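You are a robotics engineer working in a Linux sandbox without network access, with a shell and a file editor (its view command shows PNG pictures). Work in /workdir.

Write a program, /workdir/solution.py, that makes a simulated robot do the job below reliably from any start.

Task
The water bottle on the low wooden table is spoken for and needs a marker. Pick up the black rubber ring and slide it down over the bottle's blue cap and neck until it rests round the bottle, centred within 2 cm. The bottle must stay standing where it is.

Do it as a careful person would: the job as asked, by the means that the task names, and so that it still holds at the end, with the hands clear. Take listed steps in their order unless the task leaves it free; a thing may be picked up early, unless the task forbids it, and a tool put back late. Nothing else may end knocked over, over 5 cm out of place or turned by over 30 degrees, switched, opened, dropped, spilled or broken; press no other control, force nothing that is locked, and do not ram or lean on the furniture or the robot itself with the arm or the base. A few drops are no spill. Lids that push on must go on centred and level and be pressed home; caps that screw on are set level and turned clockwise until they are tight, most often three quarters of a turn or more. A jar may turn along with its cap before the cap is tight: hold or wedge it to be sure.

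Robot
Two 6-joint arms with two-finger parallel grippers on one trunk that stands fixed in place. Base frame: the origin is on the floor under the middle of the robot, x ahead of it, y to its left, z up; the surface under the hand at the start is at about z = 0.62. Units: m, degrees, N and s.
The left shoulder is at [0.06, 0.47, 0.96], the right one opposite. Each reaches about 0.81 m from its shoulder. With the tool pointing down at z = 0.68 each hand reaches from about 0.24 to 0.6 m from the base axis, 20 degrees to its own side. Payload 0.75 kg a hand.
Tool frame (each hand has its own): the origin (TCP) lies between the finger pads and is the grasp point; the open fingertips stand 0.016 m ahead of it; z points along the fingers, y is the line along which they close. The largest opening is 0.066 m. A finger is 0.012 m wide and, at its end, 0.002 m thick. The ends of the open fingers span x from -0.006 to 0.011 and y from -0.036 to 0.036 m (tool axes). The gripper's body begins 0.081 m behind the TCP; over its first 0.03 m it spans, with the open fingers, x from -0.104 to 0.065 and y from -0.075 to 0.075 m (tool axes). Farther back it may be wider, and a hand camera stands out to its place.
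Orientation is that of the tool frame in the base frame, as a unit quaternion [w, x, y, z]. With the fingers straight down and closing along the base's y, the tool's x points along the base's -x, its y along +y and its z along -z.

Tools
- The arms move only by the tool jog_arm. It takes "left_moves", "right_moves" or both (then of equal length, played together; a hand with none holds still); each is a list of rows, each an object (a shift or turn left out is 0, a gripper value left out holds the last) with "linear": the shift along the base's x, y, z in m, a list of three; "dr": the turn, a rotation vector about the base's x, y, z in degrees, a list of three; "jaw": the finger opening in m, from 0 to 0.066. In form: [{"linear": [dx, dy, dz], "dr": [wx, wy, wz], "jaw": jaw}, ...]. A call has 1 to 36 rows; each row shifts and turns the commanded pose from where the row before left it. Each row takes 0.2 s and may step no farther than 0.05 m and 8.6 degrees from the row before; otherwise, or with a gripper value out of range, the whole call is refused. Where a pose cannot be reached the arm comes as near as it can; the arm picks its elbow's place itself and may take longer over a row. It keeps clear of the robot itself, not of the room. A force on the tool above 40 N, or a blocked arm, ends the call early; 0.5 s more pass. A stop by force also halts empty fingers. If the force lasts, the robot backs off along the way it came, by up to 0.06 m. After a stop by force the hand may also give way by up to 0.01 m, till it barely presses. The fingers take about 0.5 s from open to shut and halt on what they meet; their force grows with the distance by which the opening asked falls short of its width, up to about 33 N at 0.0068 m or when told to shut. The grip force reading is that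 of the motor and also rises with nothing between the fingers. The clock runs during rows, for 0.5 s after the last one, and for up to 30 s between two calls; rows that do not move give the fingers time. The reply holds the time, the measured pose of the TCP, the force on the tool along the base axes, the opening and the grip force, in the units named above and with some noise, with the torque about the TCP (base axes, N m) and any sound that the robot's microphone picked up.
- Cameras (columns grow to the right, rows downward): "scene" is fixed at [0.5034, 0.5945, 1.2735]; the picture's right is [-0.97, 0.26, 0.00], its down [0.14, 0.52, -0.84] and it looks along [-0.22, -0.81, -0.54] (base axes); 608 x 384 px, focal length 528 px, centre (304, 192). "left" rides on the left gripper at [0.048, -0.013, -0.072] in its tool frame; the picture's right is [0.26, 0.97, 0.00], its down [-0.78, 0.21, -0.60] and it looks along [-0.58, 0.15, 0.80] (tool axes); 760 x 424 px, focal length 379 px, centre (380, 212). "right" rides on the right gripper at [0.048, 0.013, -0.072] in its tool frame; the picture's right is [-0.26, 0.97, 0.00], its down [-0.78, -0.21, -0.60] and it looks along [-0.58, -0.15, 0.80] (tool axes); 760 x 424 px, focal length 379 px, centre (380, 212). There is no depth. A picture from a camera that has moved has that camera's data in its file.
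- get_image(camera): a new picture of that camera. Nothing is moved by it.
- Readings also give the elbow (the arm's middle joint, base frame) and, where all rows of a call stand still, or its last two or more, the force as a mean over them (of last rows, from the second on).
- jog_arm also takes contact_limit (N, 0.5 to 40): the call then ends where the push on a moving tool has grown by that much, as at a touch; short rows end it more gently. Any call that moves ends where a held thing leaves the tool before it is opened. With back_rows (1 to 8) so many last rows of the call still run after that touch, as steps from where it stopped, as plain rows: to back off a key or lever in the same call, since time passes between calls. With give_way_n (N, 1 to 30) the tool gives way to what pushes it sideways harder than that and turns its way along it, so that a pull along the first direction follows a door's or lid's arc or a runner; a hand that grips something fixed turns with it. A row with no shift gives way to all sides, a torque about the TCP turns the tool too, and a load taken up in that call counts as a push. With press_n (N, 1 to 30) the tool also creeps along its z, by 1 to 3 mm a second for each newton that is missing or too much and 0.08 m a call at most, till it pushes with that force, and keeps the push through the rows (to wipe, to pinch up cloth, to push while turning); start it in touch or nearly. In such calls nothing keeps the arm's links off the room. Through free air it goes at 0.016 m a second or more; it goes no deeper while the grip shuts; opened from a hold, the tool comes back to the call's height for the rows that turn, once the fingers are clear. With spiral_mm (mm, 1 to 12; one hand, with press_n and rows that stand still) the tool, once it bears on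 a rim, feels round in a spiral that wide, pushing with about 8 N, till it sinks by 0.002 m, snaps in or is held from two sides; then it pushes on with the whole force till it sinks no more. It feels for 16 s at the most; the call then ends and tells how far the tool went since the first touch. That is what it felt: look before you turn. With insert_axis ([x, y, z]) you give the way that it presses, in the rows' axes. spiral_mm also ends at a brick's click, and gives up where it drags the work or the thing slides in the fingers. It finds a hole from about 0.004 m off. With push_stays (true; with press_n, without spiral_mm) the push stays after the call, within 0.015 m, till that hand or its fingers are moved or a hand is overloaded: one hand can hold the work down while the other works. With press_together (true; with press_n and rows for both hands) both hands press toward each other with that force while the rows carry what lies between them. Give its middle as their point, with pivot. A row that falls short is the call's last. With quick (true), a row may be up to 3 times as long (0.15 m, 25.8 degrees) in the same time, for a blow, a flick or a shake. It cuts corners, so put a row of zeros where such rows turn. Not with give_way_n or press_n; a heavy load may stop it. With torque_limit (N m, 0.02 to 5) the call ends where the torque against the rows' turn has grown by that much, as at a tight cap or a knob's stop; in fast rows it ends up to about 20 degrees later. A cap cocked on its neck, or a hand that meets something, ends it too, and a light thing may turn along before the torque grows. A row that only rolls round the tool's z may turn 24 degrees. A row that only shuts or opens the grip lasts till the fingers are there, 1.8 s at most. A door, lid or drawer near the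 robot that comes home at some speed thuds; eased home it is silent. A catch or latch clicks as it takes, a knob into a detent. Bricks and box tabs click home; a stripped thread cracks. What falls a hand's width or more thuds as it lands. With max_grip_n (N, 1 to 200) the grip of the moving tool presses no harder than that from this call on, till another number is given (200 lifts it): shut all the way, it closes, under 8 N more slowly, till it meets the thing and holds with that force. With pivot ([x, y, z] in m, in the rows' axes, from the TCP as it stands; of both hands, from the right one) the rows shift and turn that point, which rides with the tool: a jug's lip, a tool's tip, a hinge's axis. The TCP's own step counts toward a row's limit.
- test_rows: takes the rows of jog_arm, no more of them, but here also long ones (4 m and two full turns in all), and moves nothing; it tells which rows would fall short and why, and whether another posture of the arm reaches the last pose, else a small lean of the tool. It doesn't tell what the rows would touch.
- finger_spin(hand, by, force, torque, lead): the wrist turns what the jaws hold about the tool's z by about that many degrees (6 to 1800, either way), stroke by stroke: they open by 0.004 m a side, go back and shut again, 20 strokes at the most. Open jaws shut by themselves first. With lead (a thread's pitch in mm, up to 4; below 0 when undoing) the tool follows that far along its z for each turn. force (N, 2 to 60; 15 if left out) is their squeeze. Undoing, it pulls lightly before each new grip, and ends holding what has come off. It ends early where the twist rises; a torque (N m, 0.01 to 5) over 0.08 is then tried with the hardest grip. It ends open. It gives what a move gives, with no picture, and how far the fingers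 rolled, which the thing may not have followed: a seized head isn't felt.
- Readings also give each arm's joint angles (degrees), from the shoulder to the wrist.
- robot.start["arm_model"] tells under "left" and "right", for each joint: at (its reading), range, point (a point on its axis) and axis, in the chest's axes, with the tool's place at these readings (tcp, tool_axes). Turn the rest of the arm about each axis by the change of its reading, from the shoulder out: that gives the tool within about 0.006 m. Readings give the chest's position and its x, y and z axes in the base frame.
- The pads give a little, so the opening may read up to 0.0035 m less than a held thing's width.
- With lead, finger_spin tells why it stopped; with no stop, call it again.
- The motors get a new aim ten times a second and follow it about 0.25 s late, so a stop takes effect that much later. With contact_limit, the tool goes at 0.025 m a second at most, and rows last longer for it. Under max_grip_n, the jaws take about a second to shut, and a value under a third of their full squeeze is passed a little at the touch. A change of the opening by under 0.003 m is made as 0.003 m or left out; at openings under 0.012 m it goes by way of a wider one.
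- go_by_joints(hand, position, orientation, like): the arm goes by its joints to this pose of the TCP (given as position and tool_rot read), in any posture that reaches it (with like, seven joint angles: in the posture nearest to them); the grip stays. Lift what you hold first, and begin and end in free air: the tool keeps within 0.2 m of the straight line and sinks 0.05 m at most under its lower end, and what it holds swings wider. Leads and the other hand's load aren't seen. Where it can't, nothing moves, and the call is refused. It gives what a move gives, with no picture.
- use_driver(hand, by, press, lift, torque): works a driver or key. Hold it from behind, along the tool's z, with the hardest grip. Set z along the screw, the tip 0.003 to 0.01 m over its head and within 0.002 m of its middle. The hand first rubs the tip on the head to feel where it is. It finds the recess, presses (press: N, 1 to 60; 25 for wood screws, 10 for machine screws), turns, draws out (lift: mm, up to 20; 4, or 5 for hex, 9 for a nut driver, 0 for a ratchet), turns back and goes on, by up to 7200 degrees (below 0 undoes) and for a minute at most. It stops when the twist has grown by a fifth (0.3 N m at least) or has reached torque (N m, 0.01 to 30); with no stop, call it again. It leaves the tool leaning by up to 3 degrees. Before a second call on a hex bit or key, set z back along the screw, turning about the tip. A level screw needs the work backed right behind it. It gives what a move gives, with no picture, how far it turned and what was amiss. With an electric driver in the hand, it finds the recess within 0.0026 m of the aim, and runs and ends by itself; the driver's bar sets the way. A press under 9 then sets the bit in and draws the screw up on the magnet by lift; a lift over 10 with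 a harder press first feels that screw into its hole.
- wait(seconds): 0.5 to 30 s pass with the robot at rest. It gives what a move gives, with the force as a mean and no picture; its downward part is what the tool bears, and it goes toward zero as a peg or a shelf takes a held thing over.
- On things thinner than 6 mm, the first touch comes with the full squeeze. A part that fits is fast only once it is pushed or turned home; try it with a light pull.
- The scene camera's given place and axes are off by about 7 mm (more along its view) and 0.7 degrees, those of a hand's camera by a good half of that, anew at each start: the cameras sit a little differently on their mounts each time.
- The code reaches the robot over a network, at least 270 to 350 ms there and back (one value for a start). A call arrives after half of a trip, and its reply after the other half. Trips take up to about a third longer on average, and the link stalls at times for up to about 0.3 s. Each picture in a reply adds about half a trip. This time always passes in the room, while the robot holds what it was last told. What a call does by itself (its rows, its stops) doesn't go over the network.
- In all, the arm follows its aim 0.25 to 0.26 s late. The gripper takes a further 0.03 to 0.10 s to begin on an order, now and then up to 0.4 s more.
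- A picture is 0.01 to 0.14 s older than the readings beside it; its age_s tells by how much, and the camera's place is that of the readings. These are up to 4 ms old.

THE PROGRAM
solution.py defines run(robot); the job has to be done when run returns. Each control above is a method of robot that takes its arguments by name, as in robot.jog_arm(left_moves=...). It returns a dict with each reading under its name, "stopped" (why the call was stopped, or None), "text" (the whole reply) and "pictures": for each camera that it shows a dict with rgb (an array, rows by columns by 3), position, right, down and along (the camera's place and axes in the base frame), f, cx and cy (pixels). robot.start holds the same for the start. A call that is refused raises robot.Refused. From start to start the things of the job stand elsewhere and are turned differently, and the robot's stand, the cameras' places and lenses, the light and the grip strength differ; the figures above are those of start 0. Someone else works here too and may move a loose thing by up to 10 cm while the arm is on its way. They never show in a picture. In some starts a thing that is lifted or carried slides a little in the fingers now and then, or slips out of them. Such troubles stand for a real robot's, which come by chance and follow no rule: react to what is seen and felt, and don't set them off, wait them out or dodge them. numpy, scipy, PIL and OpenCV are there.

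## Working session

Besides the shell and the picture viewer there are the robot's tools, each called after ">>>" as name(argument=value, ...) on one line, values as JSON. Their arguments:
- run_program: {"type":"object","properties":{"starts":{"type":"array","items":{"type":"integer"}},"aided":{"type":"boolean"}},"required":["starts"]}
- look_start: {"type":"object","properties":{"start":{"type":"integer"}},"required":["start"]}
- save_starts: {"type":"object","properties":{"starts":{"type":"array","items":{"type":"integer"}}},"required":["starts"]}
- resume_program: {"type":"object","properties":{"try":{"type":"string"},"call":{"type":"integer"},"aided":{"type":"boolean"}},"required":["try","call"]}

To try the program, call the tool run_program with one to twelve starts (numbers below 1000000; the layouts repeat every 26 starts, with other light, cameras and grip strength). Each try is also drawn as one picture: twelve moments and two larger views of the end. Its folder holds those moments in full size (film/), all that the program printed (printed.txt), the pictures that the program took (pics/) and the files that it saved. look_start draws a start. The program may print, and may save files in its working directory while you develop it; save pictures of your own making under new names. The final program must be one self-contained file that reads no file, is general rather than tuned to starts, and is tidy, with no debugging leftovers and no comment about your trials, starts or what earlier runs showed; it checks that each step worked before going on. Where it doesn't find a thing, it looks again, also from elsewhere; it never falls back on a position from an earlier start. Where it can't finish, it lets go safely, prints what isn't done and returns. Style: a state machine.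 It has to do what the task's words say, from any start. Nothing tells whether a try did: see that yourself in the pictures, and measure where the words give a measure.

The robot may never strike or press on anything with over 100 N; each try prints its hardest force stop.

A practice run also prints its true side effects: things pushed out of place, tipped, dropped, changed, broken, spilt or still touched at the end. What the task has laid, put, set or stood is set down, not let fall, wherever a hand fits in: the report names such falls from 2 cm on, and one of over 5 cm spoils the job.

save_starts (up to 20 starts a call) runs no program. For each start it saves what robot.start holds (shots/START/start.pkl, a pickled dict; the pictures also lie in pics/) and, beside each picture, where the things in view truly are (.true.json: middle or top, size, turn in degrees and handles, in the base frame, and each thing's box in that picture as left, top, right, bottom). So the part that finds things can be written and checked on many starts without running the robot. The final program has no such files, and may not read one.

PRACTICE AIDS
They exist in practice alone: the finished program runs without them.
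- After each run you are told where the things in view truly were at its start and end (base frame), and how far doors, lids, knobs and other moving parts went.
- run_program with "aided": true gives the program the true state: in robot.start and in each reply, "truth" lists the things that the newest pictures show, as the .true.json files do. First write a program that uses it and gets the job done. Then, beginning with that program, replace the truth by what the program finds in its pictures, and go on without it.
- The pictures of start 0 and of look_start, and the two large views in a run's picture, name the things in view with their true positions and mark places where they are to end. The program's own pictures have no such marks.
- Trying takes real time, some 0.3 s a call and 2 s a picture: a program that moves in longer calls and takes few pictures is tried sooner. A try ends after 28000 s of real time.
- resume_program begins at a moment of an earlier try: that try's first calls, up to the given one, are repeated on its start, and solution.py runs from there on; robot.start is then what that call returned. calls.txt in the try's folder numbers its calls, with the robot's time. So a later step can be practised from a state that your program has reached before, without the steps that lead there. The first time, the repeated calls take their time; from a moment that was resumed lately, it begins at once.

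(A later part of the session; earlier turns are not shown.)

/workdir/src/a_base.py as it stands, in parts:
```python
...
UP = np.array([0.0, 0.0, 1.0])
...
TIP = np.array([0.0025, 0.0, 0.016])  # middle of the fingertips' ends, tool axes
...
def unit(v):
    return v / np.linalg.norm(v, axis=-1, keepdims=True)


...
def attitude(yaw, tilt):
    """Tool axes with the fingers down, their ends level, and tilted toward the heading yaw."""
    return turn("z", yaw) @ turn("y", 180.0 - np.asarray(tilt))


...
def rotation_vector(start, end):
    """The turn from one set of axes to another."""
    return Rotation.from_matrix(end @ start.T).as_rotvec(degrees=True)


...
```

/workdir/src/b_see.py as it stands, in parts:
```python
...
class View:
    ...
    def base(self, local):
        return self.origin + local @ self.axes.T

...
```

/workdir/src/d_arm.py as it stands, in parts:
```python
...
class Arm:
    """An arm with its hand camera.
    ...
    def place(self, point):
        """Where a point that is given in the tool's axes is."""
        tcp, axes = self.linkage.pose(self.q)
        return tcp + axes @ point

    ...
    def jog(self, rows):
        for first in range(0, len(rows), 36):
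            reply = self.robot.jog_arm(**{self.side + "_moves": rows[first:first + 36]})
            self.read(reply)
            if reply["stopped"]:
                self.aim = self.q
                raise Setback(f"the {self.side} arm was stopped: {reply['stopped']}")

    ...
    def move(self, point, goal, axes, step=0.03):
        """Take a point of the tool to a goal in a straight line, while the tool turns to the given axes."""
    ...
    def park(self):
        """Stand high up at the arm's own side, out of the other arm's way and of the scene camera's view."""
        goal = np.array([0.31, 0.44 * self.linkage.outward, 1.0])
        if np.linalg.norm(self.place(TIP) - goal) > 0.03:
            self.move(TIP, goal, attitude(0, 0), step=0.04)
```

```bash
cd /workdir && cat src/c_plan.py
```

```text
# ------------------------------------------------------------------ kinematics and planning

class Linkage:
    """An arm's kinematics. Joints: pan, shoulder, elbow (0 is straight), roll, pitch, twist."""

    FLANGE = np.array([[0.0, 0.0, 1.0], [0.0, 1.0, 0.0], [-1.0, 0.0, 0.0]])
    READINGS = [0, 1, 3, 4, 5, 6]

    def __init__(self, start, side):
        model = start["arm_model"][side]
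        points = np.array(model["point"])
        shoulder, elbow, wrist = points[1], points[3], points[5]
        self.shoulder = shoulder + start["chest position"]
        self.upper = np.linalg.norm(elbow - shoulder)
        self.fore = np.linalg.norm(wrist - elbow)
        self.hand = np.linalg.norm(model["tcp"] - wrist)
        self.outward = 1 if side == "left" else -1
        self.signs = np.array([-1, 1, 1, -1, 1, -1]) if side == "left" else np.ones(6)
        self.sag = np.eye(3)  # from the hand as read to the true hand, for an arm that points ahead
        now = self.joints(model["tcp"] + np.array(start["chest position"]), np.transpose(model["tool_axes"]))
        crank = now[1] - model["at"][1]
        self.zero = np.array([0, crank, -crank, 0, 0, 0])
        limits = np.array(model["range"])[self.READINGS] + self.zero[:, None]
        self.low = np.maximum(limits[:, 0] + 0.1, [-120, -60, 14, -120, 11, -170])
        self.high = np.minimum(limits[:, 1] - 0.1, [120, 120, 150, 120, 122, 170])

    def from_readings(self, angles):
        return np.array(angles)[self.READINGS] * self.signs + self.zero

    def bearing(self, point):
        """The heading from the shoulder to a point."""
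        return np.degrees(np.arctan2(point[..., 1] - self.shoulder[1], point[..., 0] - self.shoulder[0]))

    def sag_at(self, tcp):
        """The rotation from the hand as read to the true hand."""
        bearing = self.bearing(tcp)
        return turn("z", bearing) @ self.sag @ turn("z", -bearing)

    def pose_as_read(self, q):
        forearm = turn("z", q[0]) @ turn("y", q[1] + q[2] - 90)
        axes = forearm @ turn("x", q[3]) @ turn("y", q[4]) @ turn("x", q[5]) @ self.FLANGE
        return self.elbow(q) + self.fore * forearm[:, 0] + self.hand * axes[:, 2], axes

    def pose(self, q):
        """Position and true axes of the tool."""
        tcp, axes = self.pose_as_read(q)
        return tcp, self.sag_at(tcp) @ axes

    def elbow(self, q):
        pan, lean = np.radians(q[..., 0]), np.radians(q[..., 1])
        way = np.stack([np.cos(pan) * np.sin(lean), np.sin(pan) * np.sin(lean), np.cos(lean)], -1)
        return self.shoulder + self.upper * way

    def joints(self, tcp, axes):
        """Joint angles for one or many tool poses; the elbow is straight where they are out of reach."""
        axes = np.swapaxes(self.sag_at(tcp), -1, -2) @ axes
        x, y, z = np.moveaxis(tcp - self.hand * axes[..., 2] - self.shoulder, -1, 0)
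        cosine = (x * x + y * y + z * z - self.upper ** 2 - self.fore ** 2) / (2 * self.upper * self.fore)
        bend = np.arccos(np.clip(cosine, -1, 1))
        lean = np.arctan2(np.hypot(x, y), z) - np.arctan2(
            self.fore * np.sin(bend), self.upper + self.fore * np.cos(bend))
        pan, lean, bend = np.degrees([np.arctan2(y, x), lean, bend])
        m = turn("y", 90 - lean - bend) @ turn("z", -pan) @ axes @ self.FLANGE.T
        wrist = np.degrees([np.arctan2(m[..., 1, 0], -m[..., 2, 0]), np.arccos(np.clip(m[..., 0, 0], -1, 1)),
                            np.arctan2(m[..., 0, 1], m[..., 0, 2])])
        return np.stack([pan, lean, bend, *wrist], -1)

    def margin(self, q):
        """How far the joint that is nearest to the end of its range is from it."""
        return np.minimum(q - self.low, self.high - q).min(-1)


# Balls that cover the left hand (tool x, y, z, radius), the forearm (share of its length, radius)
# and the bottle (depth under the cap's rim, radius).
HAND_BALLS = np.array(
    [(0.055, -0.015, -0.080, 0.015), (-0.080, 0, -0.108, 0.034), (-0.045, 0, -0.120, 0.025),
     (0, 0, -0.085, 0.033), (0, 0, -0.120, 0.038), (0, 0, -0.160, 0.043), (0, 0, -0.200, 0.040)]
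    + [(x, side * y, z, r) for side in (-1, 1) for x, y, z, r in
       [(0, 0.030, -0.005, 0.016), (0.014, 0.045, -0.045, 0.020), (-0.014, 0.045, -0.045, 0.020),
        (0, 0.032, -0.085, 0.030), (0.008, 0.062, -0.085, 0.022), (-0.008, 0.062, -0.085, 0.022)]])
FOREARM_BALLS = np.array([(0.12, 0.036), (0.25, 0.036), (0.38, 0.036), (0.52, 0.030), (0.68, 0.026)])
BOTTLE_BALLS = np.array([(0.010, 0.018), (0.030, 0.018), (0.050, 0.021), (0.070, 0.026), (0.090, 0.030),
                         (0.115, 0.031), (0.140, 0.031), (0.165, 0.031), (0.190, 0.031), (0.215, 0.031)])
PLATE_FRONT, PLATE_Z = 0.18, (0.78, 0.84)  # the robot's mounting plate

TILTS = np.arange(-40.0, 41.0, 2.5)
SWINGS = np.arange(-150.0, 151.0, 15.0)  # headings of the tool, counted from the arm's bearing
STANDOFFS = np.array([0.0, 0.05, 0.10])  # how far from the bottle the way down begins
RELAY_COST = 4.5
IMPOSSIBLE = 1000.0

Approach = namedtuple("Approach", "cost yaw tilt top")
Plan = namedtuple("Plan", "cost side pick spot put")


def pose_margins(linkage, tips, axes, cap):
    """For many poses: the joints' margin and the arm's distances from the bottle and from the plate."""
    tcp = tips - axes @ TIP
    q = linkage.joints(tcp, axes)
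    wrist = (tcp - linkage.hand * axes[..., 2])[..., None, :]
    hand = tcp[..., None, :] + (HAND_BALLS[:, :3] * [1, linkage.outward, 1]) @ np.swapaxes(axes, -1, -2)
    balls = np.concatenate([hand, wrist + FOREARM_BALLS[:, :1] * (linkage.elbow(q)[..., None, :] - wrist)], -2)
    radii = np.r_[HAND_BALLS[:, 3], FOREARM_BALLS[:, 1]]
    x, y, z = np.moveaxis(balls, -1, 0)
    aside = (x - cap[0]) ** 2 + (y - cap[1]) ** 2
    bottle = np.min([np.sqrt(aside + (z - CAP_Z + depth) ** 2) - r for depth, r in BOTTLE_BALLS], 0)
    plate = np.hypot(np.maximum(x - PLATE_FRONT, 0), z - np.clip(z, *PLATE_Z))
    return linkage.margin(q), (bottle - radii).min(-1), (plate - radii).min(-1)


def shortfall(value, least, wanted):
    """A cost that is 0 from the wanted value on, 1 at the least value and forbidding below that."""
    return np.clip((wanted - value) / (wanted - least), 0, None) ** 2 + IMPOSSIBLE * (value < least)


def table_approaches(linkage, spot, cap, swings=SWINGS, tilts=TILTS):
    """For each tilt, the best way down to a spot on the table."""
    yaws = linkage.bearing(spot) + swings
    axes = attitude(*np.meshgrid(yaws, tilts))[:, :, None, None]
    hover = spot + axes @ HOVER
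    top = hover + STANDOFFS[:, None, None] * unit((spot - cap) * [1, 1, 0])
    top[..., 2] = TRAVEL_Z
    low = spot + np.array([[0.0], [0.5]]) * (hover - spot)
    high = hover + np.linspace(0, 1, 6)[:, None] * (top - hover)
    joint, bottle, plate = (np.minimum(a.min(-1), b.min(-1)) for a, b in zip(
        pose_margins(linkage, low, axes, cap), pose_margins(linkage, high, axes, cap)))
    cost = (3 * shortfall(joint, 1.0, 5.0) + 14 * shortfall(bottle, 0.0, 0.05) + 3 * shortfall(plate, 0.02, 0.05)
            + (tilts[:, None, None] / 25) ** 2 + (tilts[:, None, None] / 32) ** 8
            + (swings[:, None] / 100) ** 2 + 4 * STANDOFFS)
    best = [np.unravel_index(c.argmin(), c.shape) for c in cost]
    return [Approach(cost[i, j, k], yaws[j], tilts[i], top[i, j, k, 0]) for i, (j, k) in enumerate(best)]


def cap_approaches(linkage, cap, tilts=TILTS):
    """For each tilt, the best heading with which to come down on the cap."""
    yaws = linkage.bearing(cap) + SWINGS
    axes = attitude(*np.meshgrid(yaws, tilts))[:, :, None]
    ends = cap + np.array([[0.0], [1.0]]) * (axes @ HOVER)
    ends[..., 1, 2] = TRAVEL_Z
    joint, _, plate = (m.min(-1) for m in pose_margins(linkage, ends, axes, cap))
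    cost = (2 * shortfall(joint, 3.0, 12.0) + 3 * shortfall(plate, 0.02, 0.05)
            + (np.maximum(tilts, 0)[:, None] / 12) ** 2 + (SWINGS / 100) ** 2)
    return [Approach(cost[i, j], yaws[j], tilts[i], ends[i, j, 1]) for i, j in enumerate(cost.argmin(1))]


def best_pair(picks, puts):
    """The ring stays level only if it is put down with the tilt that it was picked up with."""
    return min(((a.cost + b.cost, a, b) for a, b in zip(picks, puts)), key=lambda option: option[0])


def make_plan(linkages, ring, cap, free_spots):
    """The easiest next move: to the cap, or first to a free spot from which the cap is easier. Or None."""
    picks = {side: table_approaches(linkage, ring, cap) for side, linkage in linkages.items()}
    puts = {side: cap_approaches(linkage, cap) for side, linkage in linkages.items()}
    plans = []
    for side in linkages:
        cost, pick, put = best_pair(picks[side], puts[side])
        plans.append(Plan(cost, side, pick, None, put))
    easiest_pick = min(pick.cost for side in linkages for pick in picks[side])
    if min(plan.cost for plan in plans) > easiest_pick + RELAY_COST:
        for spot in sorted(free_spots, key=lambda spot: np.linalg.norm(spot - ring))[::1 + len(free_spots) // 60]:
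            ways = {side: table_approaches(linkage, spot, cap, SWINGS[8:13:2]) for side, linkage in linkages.items()}
            onward = min(best_pair(ways[side], puts[side])[0] for side in linkages)
            for side in linkages:
                cost, pick, put = best_pair(picks[side], ways[side])
                cost += onward - min(put.cost / 2, 1) + RELAY_COST + np.linalg.norm(spot - ring)
                plans.append(Plan(cost, side, pick, spot, put))
    plan = min(plans, key=lambda plan: plan.cost)
    return plan if plan.cost < IMPOSSIBLE else None
```

```bash
cd /workdir && ls runs runs/021* runs/019* | head -60; cat dev/e12.py; sed -n 1,200p dev/src_ctx2/d_arm.py | grep -n "def nudge" -A 22
```

```text
runs:
003_start11
004_start11
005_start11
006_start11
007_start11
008_start11
009_start11
010_start11
011_start11
012_start11
013_start11
014_start11
015_start11
016_start11
017_start11
018_start0
019_start11
019_start13
020_start13
021_start13

runs/019_start11:
calls.txt
film
film.png
pics
printed.txt
solution.py

runs/019_start13:
calls.txt
film
film.png
pics
printed.txt
solution.py

runs/021_start13:
calls.txt
film
film.png
pics
printed.txt
solution.py


np.set_printoptions(precision=2, suppress=True, linewidth=220)
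def run(robot):
    Arm(robot,'left').park()
    arm=Arm(robot,'right'); rng=np.random.default_rng(0)
    f=arm.follow
    def fol(path,learn=True):
        q0=arm.q; f(path,learn); print('     n',len(path),'want',path[-1]-q0,'got',arm.q-q0,'lead',arm.aim-arm.q,'err',(arm.place(TIP)-G[0])*1000)
    arm.follow=fol
    for g,A in ((np.array([0.33,-0.1,0.90]),attitude(55,0)),(np.array([0.45,0.05,0.90]),attitude(53,22))):
      for k in range(4):
        G=[g+np.r_[rng.normal(0,.004,2),0]]; print('trial')
        for h in (0.035,0.02,0.011,0.006):
            G=[G[0]*[1,1,0]+[0,0,0.9+h]]; arm.nudge(TIP,G[0],A)
        G=[G[0]*[1,1,0]+[0,0,0.902]]; print('  settle'); arm.settle(TIP,G[0],A,0.00025,0.001)
        G=[G[0]*[1,1,0]+[0,0,0.8985]]; print('  press'); arm.settle(TIP,G[0],A,0.00025,0.001)sed: can't read dev/src_ctx2/d_arm.py: No such file or directory
```

```bash
cd /workdir && for d in runs/021*; do for f in $(find $d -name printed.txt); do echo $f; cut -c1-200 $f | head -70; done; done
```

```text
runs/021_start13/printed.txt
trial
     n 19 want [ 22.26  13.41 -12.     0.09  -2.04 -32.62] got [ 22.01  13.22 -12.55   0.66  -1.38 -33.  ] lead [ 0.42  0.74 -0.65 -0.66  0.04  0.08] err [0.05 0.3  4.39]
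     n 1 want [-0.02  2.43  0.    0.   -0.16  0.  ] got [ 0.02  2.3  -0.06  0.01 -0.04 -0.3 ] lead [ 0.4   0.79 -0.59 -0.67  0.18  0.38] err [-0.51 -0.21  1.3 ]
     n 3 want [ 0.23 -0.91  3.45 -0.58 -4.66  0.68] got [ 0.14 -0.89  2.92 -0.08 -4.09  0.7 ] lead [ 0.4  -1.74  0.29 -0.8  -0.38  0.44] err [-0.57  1.15  2.5 ]
     n 1 want [-0.14  0.94  0.    0.   -0.04  0.  ] got [-0.31  0.79  0.69 -0.21 -0.41  0.1 ] lead [ 0.1   0.89 -0.39 -0.59  0.25  0.34] err [ 0.39 -3.01 -2.25]
  settle
     n 1 want [ 0.27  0.21  0.    0.   -0.64  0.  ] got [ 0.31  0.4  -0.04 -0.1  -0.25  0.  ] lead [ 0.32  0.64 -0.35 -0.5  -0.28  0.34] err [-0.89 -1.15 -1.24]
     n 1 want [-0.   -0.16  0.    0.   -0.34  0.  ] got [ 0.05 -0.27  0.   -0.02 -0.41  0.1 ] lead [ 0.27 -1.63 -0.36 -0.48 -0.05  0.24] err [-0.08  0.5   0.83]
     n 1 want [-0.05  0.    0.    0.    0.09  0.  ] got [-0.04 -0.04 -0.02  0.03  0.2   0.  ] lead [ 0.02 -1.59 -0.34 -0.5  -0.08  0.24] err [-0.31 -0.14  1.23]
     n 1 want [-0.02  0.15  0.    0.   -0.12  0.  ] got [-0.15  0.32  0.07  0.08 -0.23 -0.2 ] lead [ 0.16  0.55 -0.41 -0.58  0.03  0.44] err [ 0.54 -0.56 -1.66]
     n 1 want [ 0.1  -0.21  0.    0.    0.02  0.  ] got [ 0.02 -0.02 -0.06  0.11  0.34 -0.1 ] lead [ 0.42 -1.86 -0.35 -0.69 -0.31  0.54] err [-0.41 -1.   -1.15]
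     n 1 want [ 0.03 -0.15  0.    0.   -0.24  0.  ] got [0. 0. 0. 0. 0. 0.] lead [ 0.45 -2.   -0.35 -0.69 -0.25  0.54] err [-0.41 -1.   -1.15]
     n 1 want [ 0.03 -0.15  0.    0.   -0.24  0.  ] got [ 0.   -0.2  -0.06 -0.1  -0.04  0.1 ] lead [ 0.48 -1.95 -0.29 -0.59 -0.45  0.44] err [ 0.25 -0.65  0.73]
     n 1 want [ 0.07  0.    0.    0.   -0.1   0.  ] got [ 0.21 -0.18 -0.15 -0.1  -0.07  0.2 ] lead [ 0.35 -1.77 -0.14 -0.49 -0.48  0.24] err [-0.06  1.13  2.92]
     n 1 want [-0.09  0.37  0.    0.    0.14  0.  ] got [-0.19  0.02  0.22  0.2  -0.37 -0.2 ] lead [ 0.21  0.96 -0.36 -0.7   0.47  0.44] err [0.71 0.77 1.62]
     n 1 want [0.01 0.2  0.   0.   0.22 0.  ] got [0.   0.13 0.03 0.   0.01 0.  ] lead [ 0.2   0.99 -0.39 -0.7   0.48  0.44] err [0.48 0.54 0.43]
  press
     n 1 want [0.01 0.49 0.   0.   0.06 0.  ] got [-0.08  0.58  0.03  0.01  0.24 -0.1 ] lead [ 0.28  0.76 -0.43 -0.71  0.3   0.54] err [-0.05 -1.15 -0.84]
     n 1 want [ 0.08  0.    0.    0.   -0.25  0.  ] got [-0.03  0.17 -0.06 -0.11 -0.23  0.  ] lead [ 0.46  0.59 -0.37 -0.59 -0.32  0.54] err [ 1.08 -0.74 -1.94]
     n 1 want [ 0.16 -0.24  0.    0.    0.08  0.  ] got [ 0.09 -0.34  0.01  0.09 -0.09  0.1 ] lead [ 0.54 -1.74 -0.38 -0.69  0.34  0.44] err [0.65 0.39 0.73]
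     n 1 want [0.04 0.   0.   0.   0.19 0.  ] got [ 0.04 -0.34  0.26  0.02 -0.06  0.  ] lead [ 0.46 -1.4  -0.65 -0.7   0.58  0.44] err [-0.14 -0.09  2.13]
     n 1 want [-0.01  0.27  0.    0.   -0.11  0.  ] got [ 0.1   0.18 -0.01 -0.2  -0.79  0.2 ] lead [ 0.37  0.88 -0.64 -0.5   0.37  0.24] err [1.51 2.22 0.7 ]
     n 1 want [-0.01  0.    0.    0.    0.71  0.  ] got [0.02 0.18 0.   0.01 0.21 0.  ] lead [ 0.34  0.7  -0.64 -0.51  0.67  0.24] err [ 0.74  1.53 -0.79]
     n 1 want [-0.04  0.    0.    0.    0.45  0.  ] got [-0.03 -0.01  0.02 -0.01  0.42  0.  ] lead [ 0.16  0.71 -0.66 -0.5   0.49  0.24] err [-0.02  0.04 -0.77]
trial
     n 5 want [-0.05 -2.19 -3.88 -0.2   5.23 -0.35] got [-0.21 -2.11 -3.9   0.2   5.46 -0.6 ] lead [ 0.32 -1.86 -0.65 -0.69  0.13  0.18] err [-0.63 -0.57 -0.58]
     n 1 want [-0.02  1.8   0.    0.   -0.43  0.  ] got [-0.05  2.17 -0.04 -0.12 -0.46 -0.2 ] lead [ 0.28  0.48 -0.61 -0.57  0.04  0.38] err [ 0.43 -0.55 -2.82]
     n 2 want [ 0.21 -1.07  2.9  -0.27 -3.8   0.45] got [ 0.22 -0.91  2.63 -0.09 -3.52  0.3 ] lead [ 0.45 -1.98  0.36 -0.72 -0.25  0.59] err [-0.46  0.63  0.11]
     n 1 want [-0.09  0.64  0.    0.   -0.08  0.  ] got [-0.03  0.67  0.46 -0.17 -0.42  0.2 ] lead [ 0.21  0.59 -0.1  -0.55  0.2   0.39] err [-0.64 -1.06 -2.56]
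  settle
     n 1 want [ 0.01  0.17  0.    0.   -0.37  0.  ] got [-0.02  0.14  0.01 -0.01 -0.11  0.  ] lead [ 0.23  0.64 -0.11 -0.54 -0.2   0.39] err [-0.35 -0.97  0.24]
     n 1 want [ 0.04  0.    0.    0.   -0.26  0.  ] got [0.   0.11 0.01 0.   0.   0.  ] lead [ 0.49  0.53 -0.12 -0.54 -0.36  0.39] err [-0.47 -1.1  -0.65]
     n 1 want [ 0.03  0.    0.    0.   -0.31  0.  ] got [ 0.03  0.05 -0.03  0.21 -0.3   0.  ] lead [ 0.49  0.48 -0.09 -0.75 -0.37  0.39] err [-0.57  0.5  -0.97]
     n 1 want [-0.09  0.    0.    0.    0.02  0.  ] got [-0.06  0.02  0.03 -0.12 -0.48  0.  ] lead [ 0.2   0.46 -0.12 -0.63  0.11  0.39] err [ 1.13  1.28 -1.29]
     n 1 want [ 0.02 -0.16  0.    0.    0.49  0.  ] got [-0.07 -0.1  -0.02  0.01  0.69 -0.1 ] lead [ 0.27 -1.98 -0.1  -0.64 -0.08  0.49] err [ 0.13 -0.95 -0.36]
     n 1 want [ 0.08  0.    0.    0.   -0.18  0.  ] got [ 0.08 -0.12 -0.02 -0.11 -0.41  0.1 ] lead [ 0.48 -1.85 -0.08 -0.54 -0.04  0.39] err [0.94 0.66 0.71]
     n 1 want [0.05 0.   0.   0.   0.29 0.  ] got [-0.01 -0.13  0.05 -0.01  0.    0.  ] lead [ 0.53 -1.73 -0.13 -0.53  0.28  0.39] err [0.96 0.48 1.52]
     n 1 want [0.06 0.19 0.   0.   0.2  0.  ] got [ 0.12  0.08  0.08  0.01  0.19 -0.1 ] lead [ 0.47  0.74 -0.21 -0.54  0.29  0.49] err [-0.59  0.09  0.53]
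     n 1 want [-0.07  0.    0.    0.   -0.07  0.  ] got [-0.    0.26 -0.   -0.    0.01  0.2 ] lead [ 0.15  0.47 -0.2  -0.54 -0.21  0.29] err [-0.74 -0.16 -1.56]
     n 1 want [-0.06 -0.2   0.    0.   -0.1   0.  ] got [-0.15 -0.38  0.01 -0.02 -0.31 -0.2 ] lead [ 0.24 -1.77 -0.21 -0.52 -0.    0.49] err [1.17 0.29 1.41]
  press
     n 1 want [0.1  0.61 0.   0.   0.09 0.  ] got [ 0.07  0.79  0.02  0.03 -0.18  0.1 ] lead [ 0.5   0.51 -0.23 -0.55  0.44  0.39] err [ 0.47  0.45 -1.56]
     n 1 want [ 0.01 -0.19  0.    0.    0.23  0.  ] got [ 0.03 -0.08 -0.02  0.07  0.48 -0.1 ] lead [ 0.47 -1.95 -0.21 -0.62  0.18  0.49] err [-0.92 -0.53 -0.74]
     n 1 want [-0.05  0.    0.    0.   -0.26  0.  ] got [-0.   -0.05  0.   -0.   -0.42  0.  ] lead [ 0.17 -1.9  -0.21 -0.62  0.11  0.49] err [ 0.06  0.78 -0.36]
     n 1 want [-0.05  0.    0.    0.    0.17  0.  ] got [-0.02 -0.17 -0.01  0.03  0.22  0.  ] lead [ 0.14 -1.72 -0.2  -0.65  0.13  0.49] err [-0.25  0.27  1.13]
     n 1 want [-0.04  0.14  0.    0.   -0.02  0.  ] got [-0.04  0.23  0.1  -0.12 -0.02  0.1 ] lead [ 0.17  0.5  -0.3  -0.54  0.15  0.39] err [-0.08 -0.71 -1.15]
     n 1 want [ 0.04 -0.15  0.    0.   -0.12  0.  ] got [ 0.09 -0.05  0.01  0.1  -0.27  0.  ] lead [ 0.44 -2.   -0.3  -0.63  0.19  0.39] err [-0.34  0.78 -0.77]
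     n 1 want [-0.09  0.    0.    0.    0.11  0.  ] got [-0.01 -0.14 -0.02 -0.01 -0.04  0.  ] lead [ 0.09 -1.86 -0.29 -0.63  0.3   0.39] err [-0.02  1.02  0.43]
     n 1 want [-0.08  0.    0.    0.    0.21  0.  ] got [-0.11 -0.01 -0.   -0.    0.    0.  ] lead [ 0.12 -1.85 -0.28 -0.63  0.52  0.39] err [0.68 0.52 0.53]
     n 1 want [0.03 0.   0.   0.   0.22 0.  ] got [-0.03 -0.03 -0.    0.09  0.01  0.  ] lead [ 0.53 -1.82 -0.28 -0.71  0.72  0.39] err [0.66 0.55 0.82]
     n 1 want [0.03 0.   0.   0.   0.22 0.  ] got [-0.01 -0.09  0.04 -0.    0.62 -0.2 ] lead [ 0.56 -1.72 -0.32 -0.71  0.32  0.59] err [-0.72 -1.48  1.45]
trial
     n 5 want [ 0.66 -2.69 -2.66 -0.17  4.24  0.69] got [ 0.91 -2.72 -2.55 -0.4   3.97  0.9 ] lead [ 0.31 -1.94 -0.75 -0.42  0.53  0.32] err [-0.61  1.11 -0.31]
     n 1 want [-0.14  1.84  0.    0.   -0.07  0.  ] got [-0.36  1.73  0.05  0.22 -0.28 -0.2 ] lead [ 0.36  0.64 -0.81 -0.64  0.45  0.52] err [ 0.99 -0.28  0.56]
     n 1 want [ 0.12  1.19  0.    0.   -0.12  0.  ] got [-0.01  1.02  0.01 -0.   -0.21  0.  ] lead [ 0.5   0.77 -0.81 -0.63  0.45  0.52] err [ 1.06 -0.37  1.31]
     n 2 want [ 0.13 -1.24  3.22  0.01 -4.1  -0.01] got [ 0.02 -1.22  3.18  0.11 -3.41  0.  ] lead [ 0.61 -1.98  0.29 -0.74 -0.28  0.52] err [-1.03 -2.23  0.03]
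  settle
     n 1 want [ 0.06  0.5   0.    0.   -0.77  0.  ] got [ 0.14  0.47  0.52 -0.13 -1.18  0.1 ] lead [ 0.53  0.72 -0.22 -0.62  0.41  0.42] err [-0.87 -0.9  -2.38]
     n 1 want [-0.02 -0.3   0.    0.   -0.25  0.  ] got [ 0.06 -0.23 -0.07 -0.07 -0.01  0.1 ] lead [ 0.19 -2.03 -0.16 -0.54  0.01  0.32] err [-0.7  -0.25 -0.19]
     n 1 want [-0.05  0.    0.    0.   -0.16  0.  ] got [-0.01  0.   -0.01 -0.   -0.01  0.  ] lead [ 0.14 -2.04 -0.15 -0.54 -0.15  0.32] err [-0.6  -0.25 -0.19]
     n 1 want [-0.04  0.    0.    0.   -0.15  0.  ] got [0. 0. 0. 0. 0. 0.] lead [ 0.1  -2.04 -0.15 -0.54 -0.3   0.32] err [-0.6  -0.25 -0.19]
     n 1 want [-0.04  0.    0.    0.   -0.15  0.  ] got [-0.11 -0.21 -0.02  0.2  -0.47 -0.2 ] lead [ 0.17 -1.83 -0.12 -0.74  0.03  0.52] err [0.78 1.35 1.57]
     n 1 want [-0.02  0.2   0.    0.    0.36  0.  ] got [-0.06  0.48  0.04 -0.08 -0.01 -0.1 ] lead [ 0.25  0.43 -0.17 -0.65  0.5   0.62] err [ 1.01  0.31 -2.5 ]
     n 1 want [ 0.08 -0.31  0.    0.    0.31  0.  ] got [ 0.03 -0.29 -0.07 -0.03  0.35  0.1 ] lead [ 0.51 -2.02 -0.1  -0.62  0.41  0.52] err [ 0.5  -0.09  0.2 ]
     n 1 want [0.06 0.   0.   0.   0.06 0.  ] got [0. 0. 0. 0. 0. 0.] lead [ 0.55 -2.02 -0.1  -0.62  0.36  0.52] err [ 0.5  -0.09  0.2 ]
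     n 1 want [0.06 0.   0.   0.   0.06 0.  ] got [ 0.04 -0.14  0.01  0.02  0.02  0.  ] lead [ 0.57 -1.88 -0.1  -0.64  0.39  0.52] err [0.23 0.13 1.29]
     n 1 want [0.01 0.16 0.   0.   0.02 0.  ] got [ 0.16  0.18  0.11 -0.12 -0.08  0.  ] lead [ 0.41  0.52 -0.22 -0.52  0.47  0.52] err [-0.77  0.27 -0.7 ]
  press
     n 1 want [-0.1   0.35  0.    0.   -0.16  0.  ] got [-0.01  0.22 -0.03 -0.   -0.23  0.  ] lead [ 0.14  0.66 -0.19 -0.52  0.19  0.52] err [-0.27  0.87  1.2 ]
     n 1 want [-0.09  0.15  0.    0.    0.1   0.  ] got [ 0.03  0.08  0.05  0.01 -0.05  0.2 ] lead [ 0.03  0.68 -0.24 -0.53  0.51  0.32] err [-0.58  0.87  0.3 ]
```

```bash
cd /workdir && cp -r src dev/src_ctx3 && cat > dev/e13.py <<'EOF'


np.set_printoptions(precision=2, suppress=True, linewidth=220)
def send(arm, aims):
    rows=[]
    for aim in aims:
        (tcp, axes), (next_tcp, next_axes) = map(arm.linkage.pose_as_read, (arm.aim, aim))
        shift, twist = next_tcp - tcp, rotation_vector(axes, next_axes)
        parts = 1 + int(np.linalg.norm(shift) / 0.008)
        rows += [{"linear": (shift / parts).tolist(), "dr": (twist / parts).tolist()}] * parts
        arm.aim = aim
    arm.jog(rows + [arm.STILL])
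def sph(arm,g):
    p=arm.place(TIP)-arm.linkage.shoulder; g=g-arm.linkage.shoulder
    r=unit(g); t=unit(np.cross(UP,g)); e=np.cross(r,t)
    return np.array([np.linalg.norm(p)-np.linalg.norm(g),(p-g)@t,(p-g)@e])*1000
def run(robot):
    Arm(robot,'left').park()
    arm=Arm(robot,'right'); rng=np.random.default_rng(0)
    for g,A in ((np.array([0.33,-0.1,0.90]),attitude(55,0)),(np.array([0.45,0.05,0.90]),attitude(53,22))):
        arm.move(TIP,g+[0,0,.06],A); arm.move(TIP,g+[0,0,.02],A)
        print('POSE',arm.q,'lead',arm.aim-arm.q)
        # band edges of every joint, one at a time
        L=np.zeros((2,6)); base=arm.aim.copy()
        for j in (0,1,2,3,4):
            for k,s in ((0,-1),(1,1),(0,-1),(1,1)):
                a=base.copy(); a[j]+=s*(1.0 if j!=1 else 2.0)-(1.2 if j==1 else 0); q0=arm.q
                send(arm,[a]); L[k,j]=(arm.aim-arm.q)[j]
                print('  j',j,s,'got',arm.q-q0,'lead',arm.aim-arm.q)
            base[j]=arm.q[j]+L[:,j].mean(); q0=arm.q; send(arm,[base.copy()]); print('  centre got',arm.q-q0,'lead',arm.aim-arm.q)
        L[:,5]=(arm.aim-arm.q)[5]
        C=L.mean(0); print('L',L)
        # shoulder only, others held at the middle of their bands
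        for rep in range(3):
            for d in (-2.5,1.0,0.7,0.5,0.3):
                a=arm.q+C; a[1]=arm.q[1]+d+L[int(d>0),1]; q0=arm.q; g0=arm.place(TIP)
                send(arm,[a]); print('  sh',d,'got',arm.q-q0,'sph',sph(arm,g0))
        # elbow with a run-up
        for rep in range(6):
            d=rng.normal(0,.2); a=arm.q+C; b=a.copy(); a[2]=arm.q[2]+d-0.8+L[0,2]; b[2]=arm.q[2]+d+L[1,2]; q0=arm.q; g0=arm.place(TIP)
            send(arm,[a,a,b]); print(f'  el {d:.2f} got',arm.q-q0,'sph',sph(arm,g0),'lead',(arm.aim-arm.q)[2].round(2))
        for rep in range(6):
            d=rng.normal(0,.15); a=arm.q+C; a[0]=arm.q[0]+d+L[int(d>0),0]; q0=arm.q; g0=arm.place(TIP)
            send(arm,[a]); print(f'  pan {d:.2f} got',arm.q-q0,'sph',sph(arm,g0),'lead',(arm.aim-arm.q)[0].round(2))
EOF
cat src/a_base.py src/b_see.py src/c_plan.py src/d_arm.py dev/e13.py > solution.py
```

```text
(no output)
```

>>> run_program(starts=[13], aided=true)

```text
start 13: the program ran to its end; ended at 175 s after 109 calls; force stops 0; side effects: none; picture: runs/022_start13/film.png
truly, at the start (base frame, m): rubber sealing ring middle [0.466, -0.159, 0.623], turned 102.0 degrees; water bottle middle [0.332, -0.001, 0.733], turned 84.0 degrees
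truly, at the end (base frame, m): rubber sealing ring middle [0.466, -0.159, 0.623], turned 102.0 degrees; water bottle middle [0.332, -0.001, 0.733], turned 84.0 degrees
 0.2  -2.15 -0.  ] lead [ 0.47 -2.55 -0.15 -0.81  0.18  0.53]
  j 4 1 got [-0.   -0.03 -0.1  -0.1   1.61  0.  ] lead [ 0.47 -2.52 -0.05 -0.71  0.57  0.53]
  centre got [ 0.01 -0.03  0.08  0.    0.3  -0.  ] lead [ 0.46 -2.49 -0.13 -0.72  0.08  0.53]
L [[ 0.32 -3.57 -1.59 -0.81  0.18  0.53]
 [ 0.61 -1.36 -0.68 -0.41  0.57  0.53]]
  sh -2.5 got [ 0.03 -2.56  0.51 -0.09 -0.41 -0.  ] sph [-0.   -0.03 25.99]
  sh 1.0 got [-0.03  0.82  0.44 -0.01 -0.77  0.  ] sph [  1.41  -0.38 -11.09]
  sh 0.7 got [ 0.    0.73 -0.13 -0.1  -0.2   0.  ] sph [ 1.06 -0.36 -7.08]
  sh 0.5 got [-0.02  0.13  0.21 -0.   -0.6  -0.  ] sph [ 1.46 -0.21 -1.99]
  sh 0.3 got [ 0.    0.87 -1.33  0.    0.69 -0.  ] sph [ 1.3   0.02 -1.93]
  sh -2.5 got [ 0.03 -2.54  1.11  0.01 -0.72 -0.  ] sph [-0.6   0.42 22.44]
  sh 1.0 got [-0.02  0.69  0.3  -0.   -0.6   0.  ] sph [ 1.2  -0.22 -8.99]
  sh 0.7 got [ 0.07  0.83 -0.47 -0.11  0.12  0.1 ] sph [ 0.89  0.45 -6.39]
  sh 0.5 got [-0.02  0.07  0.15 -0.   -0.54  0.  ] sph [ 1.4  -0.21 -1.  ]
  sh 0.3 got [-0.01  0.99 -0.05  0.1  -0.34  0.  ] sph [  1.29   0.27 -10.39]
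  sh -2.5 got [ 0.03 -2.29  0.67 -0.09 -0.54  0.  ] sph [-0.02  0.06 22.49]
  sh 1.0 got [-0.    0.9  -0.03  0.1  -0.23  0.  ] sph [ 0.87  0.3  -9.72]
  sh 0.7 got [ 0.    0.31 -0.06 -0.1  -0.45  0.  ] sph [ 1.67 -0.34 -2.39]
  sh 0.5 got [-0.    0.82 -0.7  -0.    0.09  0.  ] sph [ 1.62 -0.01 -4.72]
  sh 0.3 got [-0.02  0.67 -0.98  0.02  0.34  0.  ] sph [ 1.54 -0.09 -1.5 ]
  el -0.47 got [-0.02  0.09 -0.62  0.17 -0.21  0.  ] sph [2.35 0.3  3.64] lead -0.53
  el -0.04 got [ 0.02  0.03  0.1   0.   -0.12  0.  ] sph [ 0.15  0.2  -0.79] lead -0.82
  el -0.25 got [-0.01 -0.06 -0.21 -0.   -0.18  0.  ] sph [ 1.16 -0.13  2.52] lead -0.72
  el -0.15 got [ 0.02 -0.08 -0.13  0.01 -0.15  0.  ] sph [0.86 0.28 2.09] lead -0.7
  el -0.11 got [ 0.11  0.12  0.23 -0.1  -0.37  0.1 ] sph [ 0.61  0.92 -2.37] lead -1.02
  el -0.06 got [ 0.02 -0.03 -0.31  0.01 -0.1   0.  ] sph [1.14 0.23 2.71] lead -0.43
  pan 0.06 got [ 0.13 -0.11 -0.56  0.01  0.26  0.1 ] sph [0.61 1.54 4.78] lead 0.54
  pan 0.16 got [ 0.2   0.03 -0.24  0.    0.03  0.  ] sph [0.5  2.36 1.25] lead 0.56
  pan -0.02 got [-0.01 -0.03  0.12 -0.   -0.16 -0.1 ] sph [ 0.24 -0.11 -0.18] lead 0.31
  pan 0.20 got [ 0.2  -0.    0.   -0.    0.01  0.  ] sph [-0.03  2.32 -0.  ] lead 0.62
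  pan -0.10 got [-0.    0.02 -0.08 -0.    0.02  0.  ] sph [ 0.14 -0.02  0.31] lead 0.22
  pan 0.05 got [ 0.21  0.06 -0.09 -0.1  -0.03  0.1 ] sph [ 0.32  2.17 -0.07] lead 0.45
```

```bash
cd /workdir && cut -c1-150 runs/022_start13/printed.txt | head -82
```

```text
POSE [53.72 33.94 70.88  0.61 75.18 -1.5 ] lead [ 0.62  0.6   0.03 -0.91  0.05  0.86]
  j 0 -1 got [-0.52 -0.02  0.38 -0.01 -0.31  0.2 ] lead [ 0.13  0.61 -0.35 -0.9   0.35  0.66]
  j 0 1 got [ 1.65  0.04 -0.08 -0.02  0.04  0.3 ] lead [ 0.48  0.57 -0.27 -0.88  0.31  0.36]
  j 0 -1 got [-1.6  -0.04  0.1   0.   -0.03 -0.1 ] lead [ 0.08  0.61 -0.37 -0.88  0.34  0.46]
  j 0 1 got [ 1.63  0.06 -0.09  0.01  0.03  0.1 ] lead [ 0.45  0.56 -0.28 -0.89  0.31  0.36]
  centre got [-0.01  0.01  0.01 -0.    0.01  0.  ] lead [ 0.27  0.55 -0.29 -0.89  0.3   0.36]
  j 1 -1 got [ 0.02 -0.59 -0.41 -0.19  0.49  0.  ] lead [ 0.25 -2.06  0.12 -0.7  -0.19  0.36]
  j 1 1 got [-0.05  1.21  0.18  0.08 -0.22 -0.1 ] lead [ 0.3   0.74 -0.07 -0.78  0.03  0.46]
  j 1 -1 got [ 0.03 -1.35  0.05  0.01  0.22  0.  ] lead [ 0.27 -1.91 -0.12 -0.79 -0.19  0.46]
  j 1 1 got [-0.06  1.51 -0.03  0.02 -0.23 -0.1 ] lead [ 0.33  0.58 -0.09 -0.81  0.04  0.56]
  centre got [ 0.01  0.   -0.   -0.3   0.09  0.  ] lead [ 0.33 -0.67 -0.08 -0.51 -0.06  0.56]
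  j 2 -1 got [-0.03 -0.04 -0.63 -0.01 -0.    0.  ] lead [ 0.35 -0.63 -0.45 -0.5  -0.05  0.56]
  j 2 1 got [ 0.03  0.04  1.64  0.11 -0.19  0.  ] lead [ 0.32 -0.67 -0.09 -0.61  0.14  0.56]
  j 2 -1 got [-0.   -0.02 -1.33 -0.1   0.09  0.  ] lead [ 0.32 -0.65 -0.77 -0.51  0.05  0.56]
  j 2 1 got [-0.04  0.03  1.09  0.08  0.03 -0.1 ] lead [ 0.37 -0.68  0.15 -0.59  0.03  0.66]
  centre got [-0.01 -0.02  0.03 -0.   -0.02  0.  ] lead [ 0.37 -0.66 -0.34 -0.59  0.04  0.66]
  j 3 -1 got [ 0.01 -0.03 -0.   -0.9   0.01  0.1 ] lead [ 0.36 -0.63 -0.34 -0.69  0.03  0.56]
  j 3 1 got [ 0.03  0.03 -0.    1.61 -0.01  0.1 ] lead [ 0.33 -0.65 -0.33 -0.31  0.04  0.46]
  j 3 -1 got [-0.02  0.   -0.01 -1.31  0.09  0.  ] lead [ 0.36 -0.66 -0.33 -1.   -0.05  0.46]
  j 3 1 got [ 0.   -0.01  0.02  1.6   0.02  0.1 ] lead [ 0.36 -0.65 -0.35 -0.6  -0.07  0.36]
  centre got [0. 0. 0. 0. 0. 0.] lead [ 0.36 -0.65 -0.35 -0.8  -0.07  0.36]
  j 4 -1 got [ 0.02  0.02 -0.02 -0.09 -0.92  0.  ] lead [ 0.33 -0.67 -0.33 -0.71 -0.15  0.36]
  j 4 1 got [-0.03 -0.01 -0.01 -0.11  1.8   0.  ] lead [ 0.36 -0.67 -0.32 -0.59  0.06  0.36]
  j 4 -1 got [ 0.07 -0.01  0.04 -0.11 -1.57  0.1 ] lead [ 0.29 -0.66 -0.36 -0.48 -0.37  0.26]
  j 4 1 got [-0.03 -0.01 -0.03 -0.01  1.18  0.  ] lead [ 0.32 -0.65 -0.33 -0.47  0.44  0.26]
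  centre got [ 0.01  0.   -0.01  0.1   0.29  0.  ] lead [ 0.31 -0.65 -0.32 -0.57 -0.25  0.26]
L [[ 0.08 -1.91 -0.77 -1.   -0.37  0.26]
 [ 0.45  0.58  0.15 -0.6   0.44  0.26]]
  sh -2.5 got [-0.08 -2.57 -0.08 -0.09  0.1  -0.1 ] sph [-0.03 -1.02 20.64]
  sh 1.0 got [ 0.    0.91  0.01 -0.1  -0.05  0.  ] sph [ 0.16 -0.36 -7.18]
  sh 0.7 got [-0.    0.65  0.01 -0.   -0.02  0.  ] sph [ 0.04 -0.03 -5.18]
  sh 0.5 got [-0.03  0.49 -0.03  0.03 -0.02  0.  ] sph [ 0.2  -0.14 -3.68]
  sh 0.3 got [0.01 0.07 0.02 0.   0.03 0.  ] sph [-0.23  0.05 -0.72]
  sh -2.5 got [ 0.06 -2.56 -0.03 -0.22  0.16 -0.  ] sph [-0.48 -0.36 20.3 ]
  sh 1.0 got [-0.02  0.71 -0.08 -0.01 -0.09  0.  ] sph [ 0.7  -0.24 -5.15]
  sh 0.7 got [-0.04  0.36  0.04  0.03 -0.05  0.  ] sph [ 0.02 -0.19 -3.  ]
  sh 0.5 got [ 0.03  0.17  0.03  0.01 -0.03 -0.  ] sph [-0.03  0.3  -1.5 ]
  sh 0.3 got [-0.01  0.   -0.01 -0.   -0.01  0.  ] sph [ 0.06 -0.08  0.  ]
  sh -2.5 got [ 0.02 -2.7  -0.08 -0.13  0.12  0.  ] sph [-0.09 -0.3  21.71]
  sh 1.0 got [-0.1   0.61  0.13 -0.1  -0.26 -0.1 ] sph [ 0.34 -1.16 -5.47]
  sh 0.7 got [-0.1   0.32  0.01  0.   -0.   -0.1 ] sph [-0.04 -0.78 -2.59]
  sh 0.5 got [ 0.    0.09  0.04  0.   -0.16  0.  ] sph [ 0.42  0.01 -0.88]
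  sh 0.3 got [-0.01 -0.01  0.01 -0.    0.01  0.  ] sph [-0.08 -0.06 -0.  ]
  el 0.03 got [ 0.02  0.03  0.01 -0.39  0.1   0.1 ] sph [-0.44 -1.26 -0.31] lead 0.16
  el -0.03 got [-0.07 -0.02 -0.41 -0.09  0.2  -0.1 ] sph [ 1.18 -0.88  2.35] lead 0.53
  el 0.13 got [-0.03  0.02 -0.03 -0.31  0.17  0.  ] sph [-0.48 -1.37 -0.01] lead 0.31
  el 0.02 got [-0.03  0.01 -0.2  -0.21 -0.    0.  ] sph [ 0.93 -0.99  0.94] lead 0.36
  el -0.11 got [-0.   -0.    0.34 -0.2  -0.17  0.  ] sph [-0.93 -0.76 -1.73] lead -0.3
  el 0.07 got [-0.07  0.01  0.31 -0.29  0.   -0.1 ] sph [-1.47 -1.64 -1.75] lead -0.09
  pan 0.20 got [ 0.06  0.01 -0.   -0.22 -0.01  0.  ] sph [ 0.04 -0.28 -0.09] lead 0.58
  pan 0.14 got [-0.01  0.   -0.01 -0.   -0.01  0.  ] sph [ 0.06 -0.08  0.  ] lead 0.6
  pan -0.11 got [-0.09 -0.06  0.05 -0.3  -0.01 -0.2 ] sph [-0.21 -1.85  0.18] lead 0.06
  pan -0.19 got [-0.34  0.02 -0.    0.03 -0.01 -0.1 ] sph [ 0.05 -2.57 -0.19] lead 0.22
  pan -0.09 got [-0.17 -0.03  0.03  0.01 -0.07 -0.3 ] sph [ 0.12 -1.31  0.1 ] lead 0.15
  pan 0.01 got [ 0.08  0.03 -0.05 -0.31  0.05  0.  ] sph [ 0.06 -0.53  0.01] lead 0.37
POSE [53.25 63.53 23.58 -0.02 72.08 -0.4 ] lead [ 0.44 -2.14 -1.   -0.7   0.57  0.53]
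  j 0 -1 got [-0.74 -0.11  0.96 -0.28 -0.52 -0.2 ] lead [ 0.18 -2.02 -1.97 -0.42  1.09  0.73]
  j 0 1 got [ 1.57  0.12 -1.02  0.09  0.46  0.2 ] lead [ 0.6  -2.14 -0.94 -0.51  0.62  0.53]
  j 0 -1 got [-1.72 -0.24 -0.76  0.2   0.55 -0.1 ] lead [ 0.32 -1.9  -0.18 -0.71  0.07  0.63]
  j 0 1 got [ 1.71  0.14  0.31 -0.1  -0.01  0.1 ] lead [ 0.61 -2.03 -0.49 -0.61  0.09  0.53]
  centre got [-0.02  0.   -0.    0.1  -0.   -0.  ] lead [ 0.48 -2.03 -0.48 -0.71  0.09  0.53]
  j 1 -1 got [-0.   -1.69  0.82 -0.1  -0.48  0.  ] lead [ 0.48 -3.54 -1.31 -0.61  0.57  0.53]
  j 1 1 got [-0.    1.63 -0.07  0.2  -0.03  0.  ] lead [ 0.48 -1.17 -1.23 -0.81  0.59  0.53]
  j 1 -1 got [ 0.02 -1.6   0.54 -0.39 -0.17  0.  ] lead [ 0.46 -3.57 -1.77 -0.41  0.76  0.53]
  j 1 1 got [-0.02  1.79 -0.94  0.19  0.41 -0.  ] lead [ 0.48 -1.36 -0.83 -0.61  0.35  0.53]
  centre got [ 0.01 -0.02 -0.4   0.    0.31  0.  ] lead [ 0.47 -2.44 -0.43 -0.61  0.04  0.53]
  j 2 -1 got [-0.03 -0.02 -0.01 -0.01 -0.3   0.  ] lead [ 0.5  -2.42 -1.42 -0.6   0.33  0.53]
  j 2 1 got [ 0.03  0.21  0.67 -0.19 -0.15 -0.  ] lead [ 0.47 -2.63 -0.09 -0.41  0.48  0.53]
  j 2 -1 got [ 0.   -0.18 -0.5   0.2  -0.42  0.  ] lead [ 0.47 -2.45 -1.59 -0.61  0.9   0.53]
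  j 2 1 got [ 0.01  0.17  1.1  -0.1   0.41 -0.  ] lead [ 0.46 -2.62 -0.68 -0.51  0.48  0.53]
  centre got [ 0.02 -0.11 -0.17  0.01  0.04  0.  ] lead [ 0.45 -2.51 -0.96 -0.52  0.44  0.53]
  j 3 -1 got [-0.02  0.01 -0.02 -0.91 -0.02  0.1 ] lead [ 0.47 -2.52 -0.94 -0.61  0.47  0.43]
  j 3 1 got [-0.01  0.01 -0.18  2.1  -0.08 -0.2 ] lead [ 0.47 -2.53 -0.76 -0.71  0.55  0.63]
  j 3 -1 got [ 0.01  0.05 -0.18 -1.9   0.09  0.1 ] lead [ 0.46 -2.58 -0.58 -0.81  0.46  0.53]
  j 3 1 got [-0.02 -0.06 -0.1   1.59  0.24  0.  ] lead [ 0.48 -2.52 -0.49 -0.41  0.22  0.53]
  centre got [-0.    0.   -0.01  0.1  -0.01 -0.  ] lead [ 0.48 -2.52 -0.48 -0.71  0.23  0.53]
  j 4 -1 got [-0.    0.06 -0.05 -0.   -0.99 -0.  ] lead [ 0.48 -2.59 -0.43 -0.71  0.22  0.53]
  j 4 1 got [ 0.03 -0.14 -0.55 -0.09  2.18  0.  ] lead [ 0.46 -2.45  0.11 -0.62  0.04  0.53]
  j 4 -1 got [-0.01  0.1   0.26  0.2  -2.15 -0.  ] lead [ 0.47 -2.55 -0.15 -0.81  0.18  0.53]
  j 4 1 got [-0.   -0.03 -0.1  -0.1   1.61  0.  ] lead [ 0.47 -2.52 -0.05 -0.71  0.57  0.53]
  centre got [ 0.01 -0.03  0.08  0.    0.3  -0.  ] lead [ 0.46 -2.49 -0.13 -0.72  0.08  0.53]
L [[ 0.32 -3.57 -1.59 -0.81  0.18  0.53]
```

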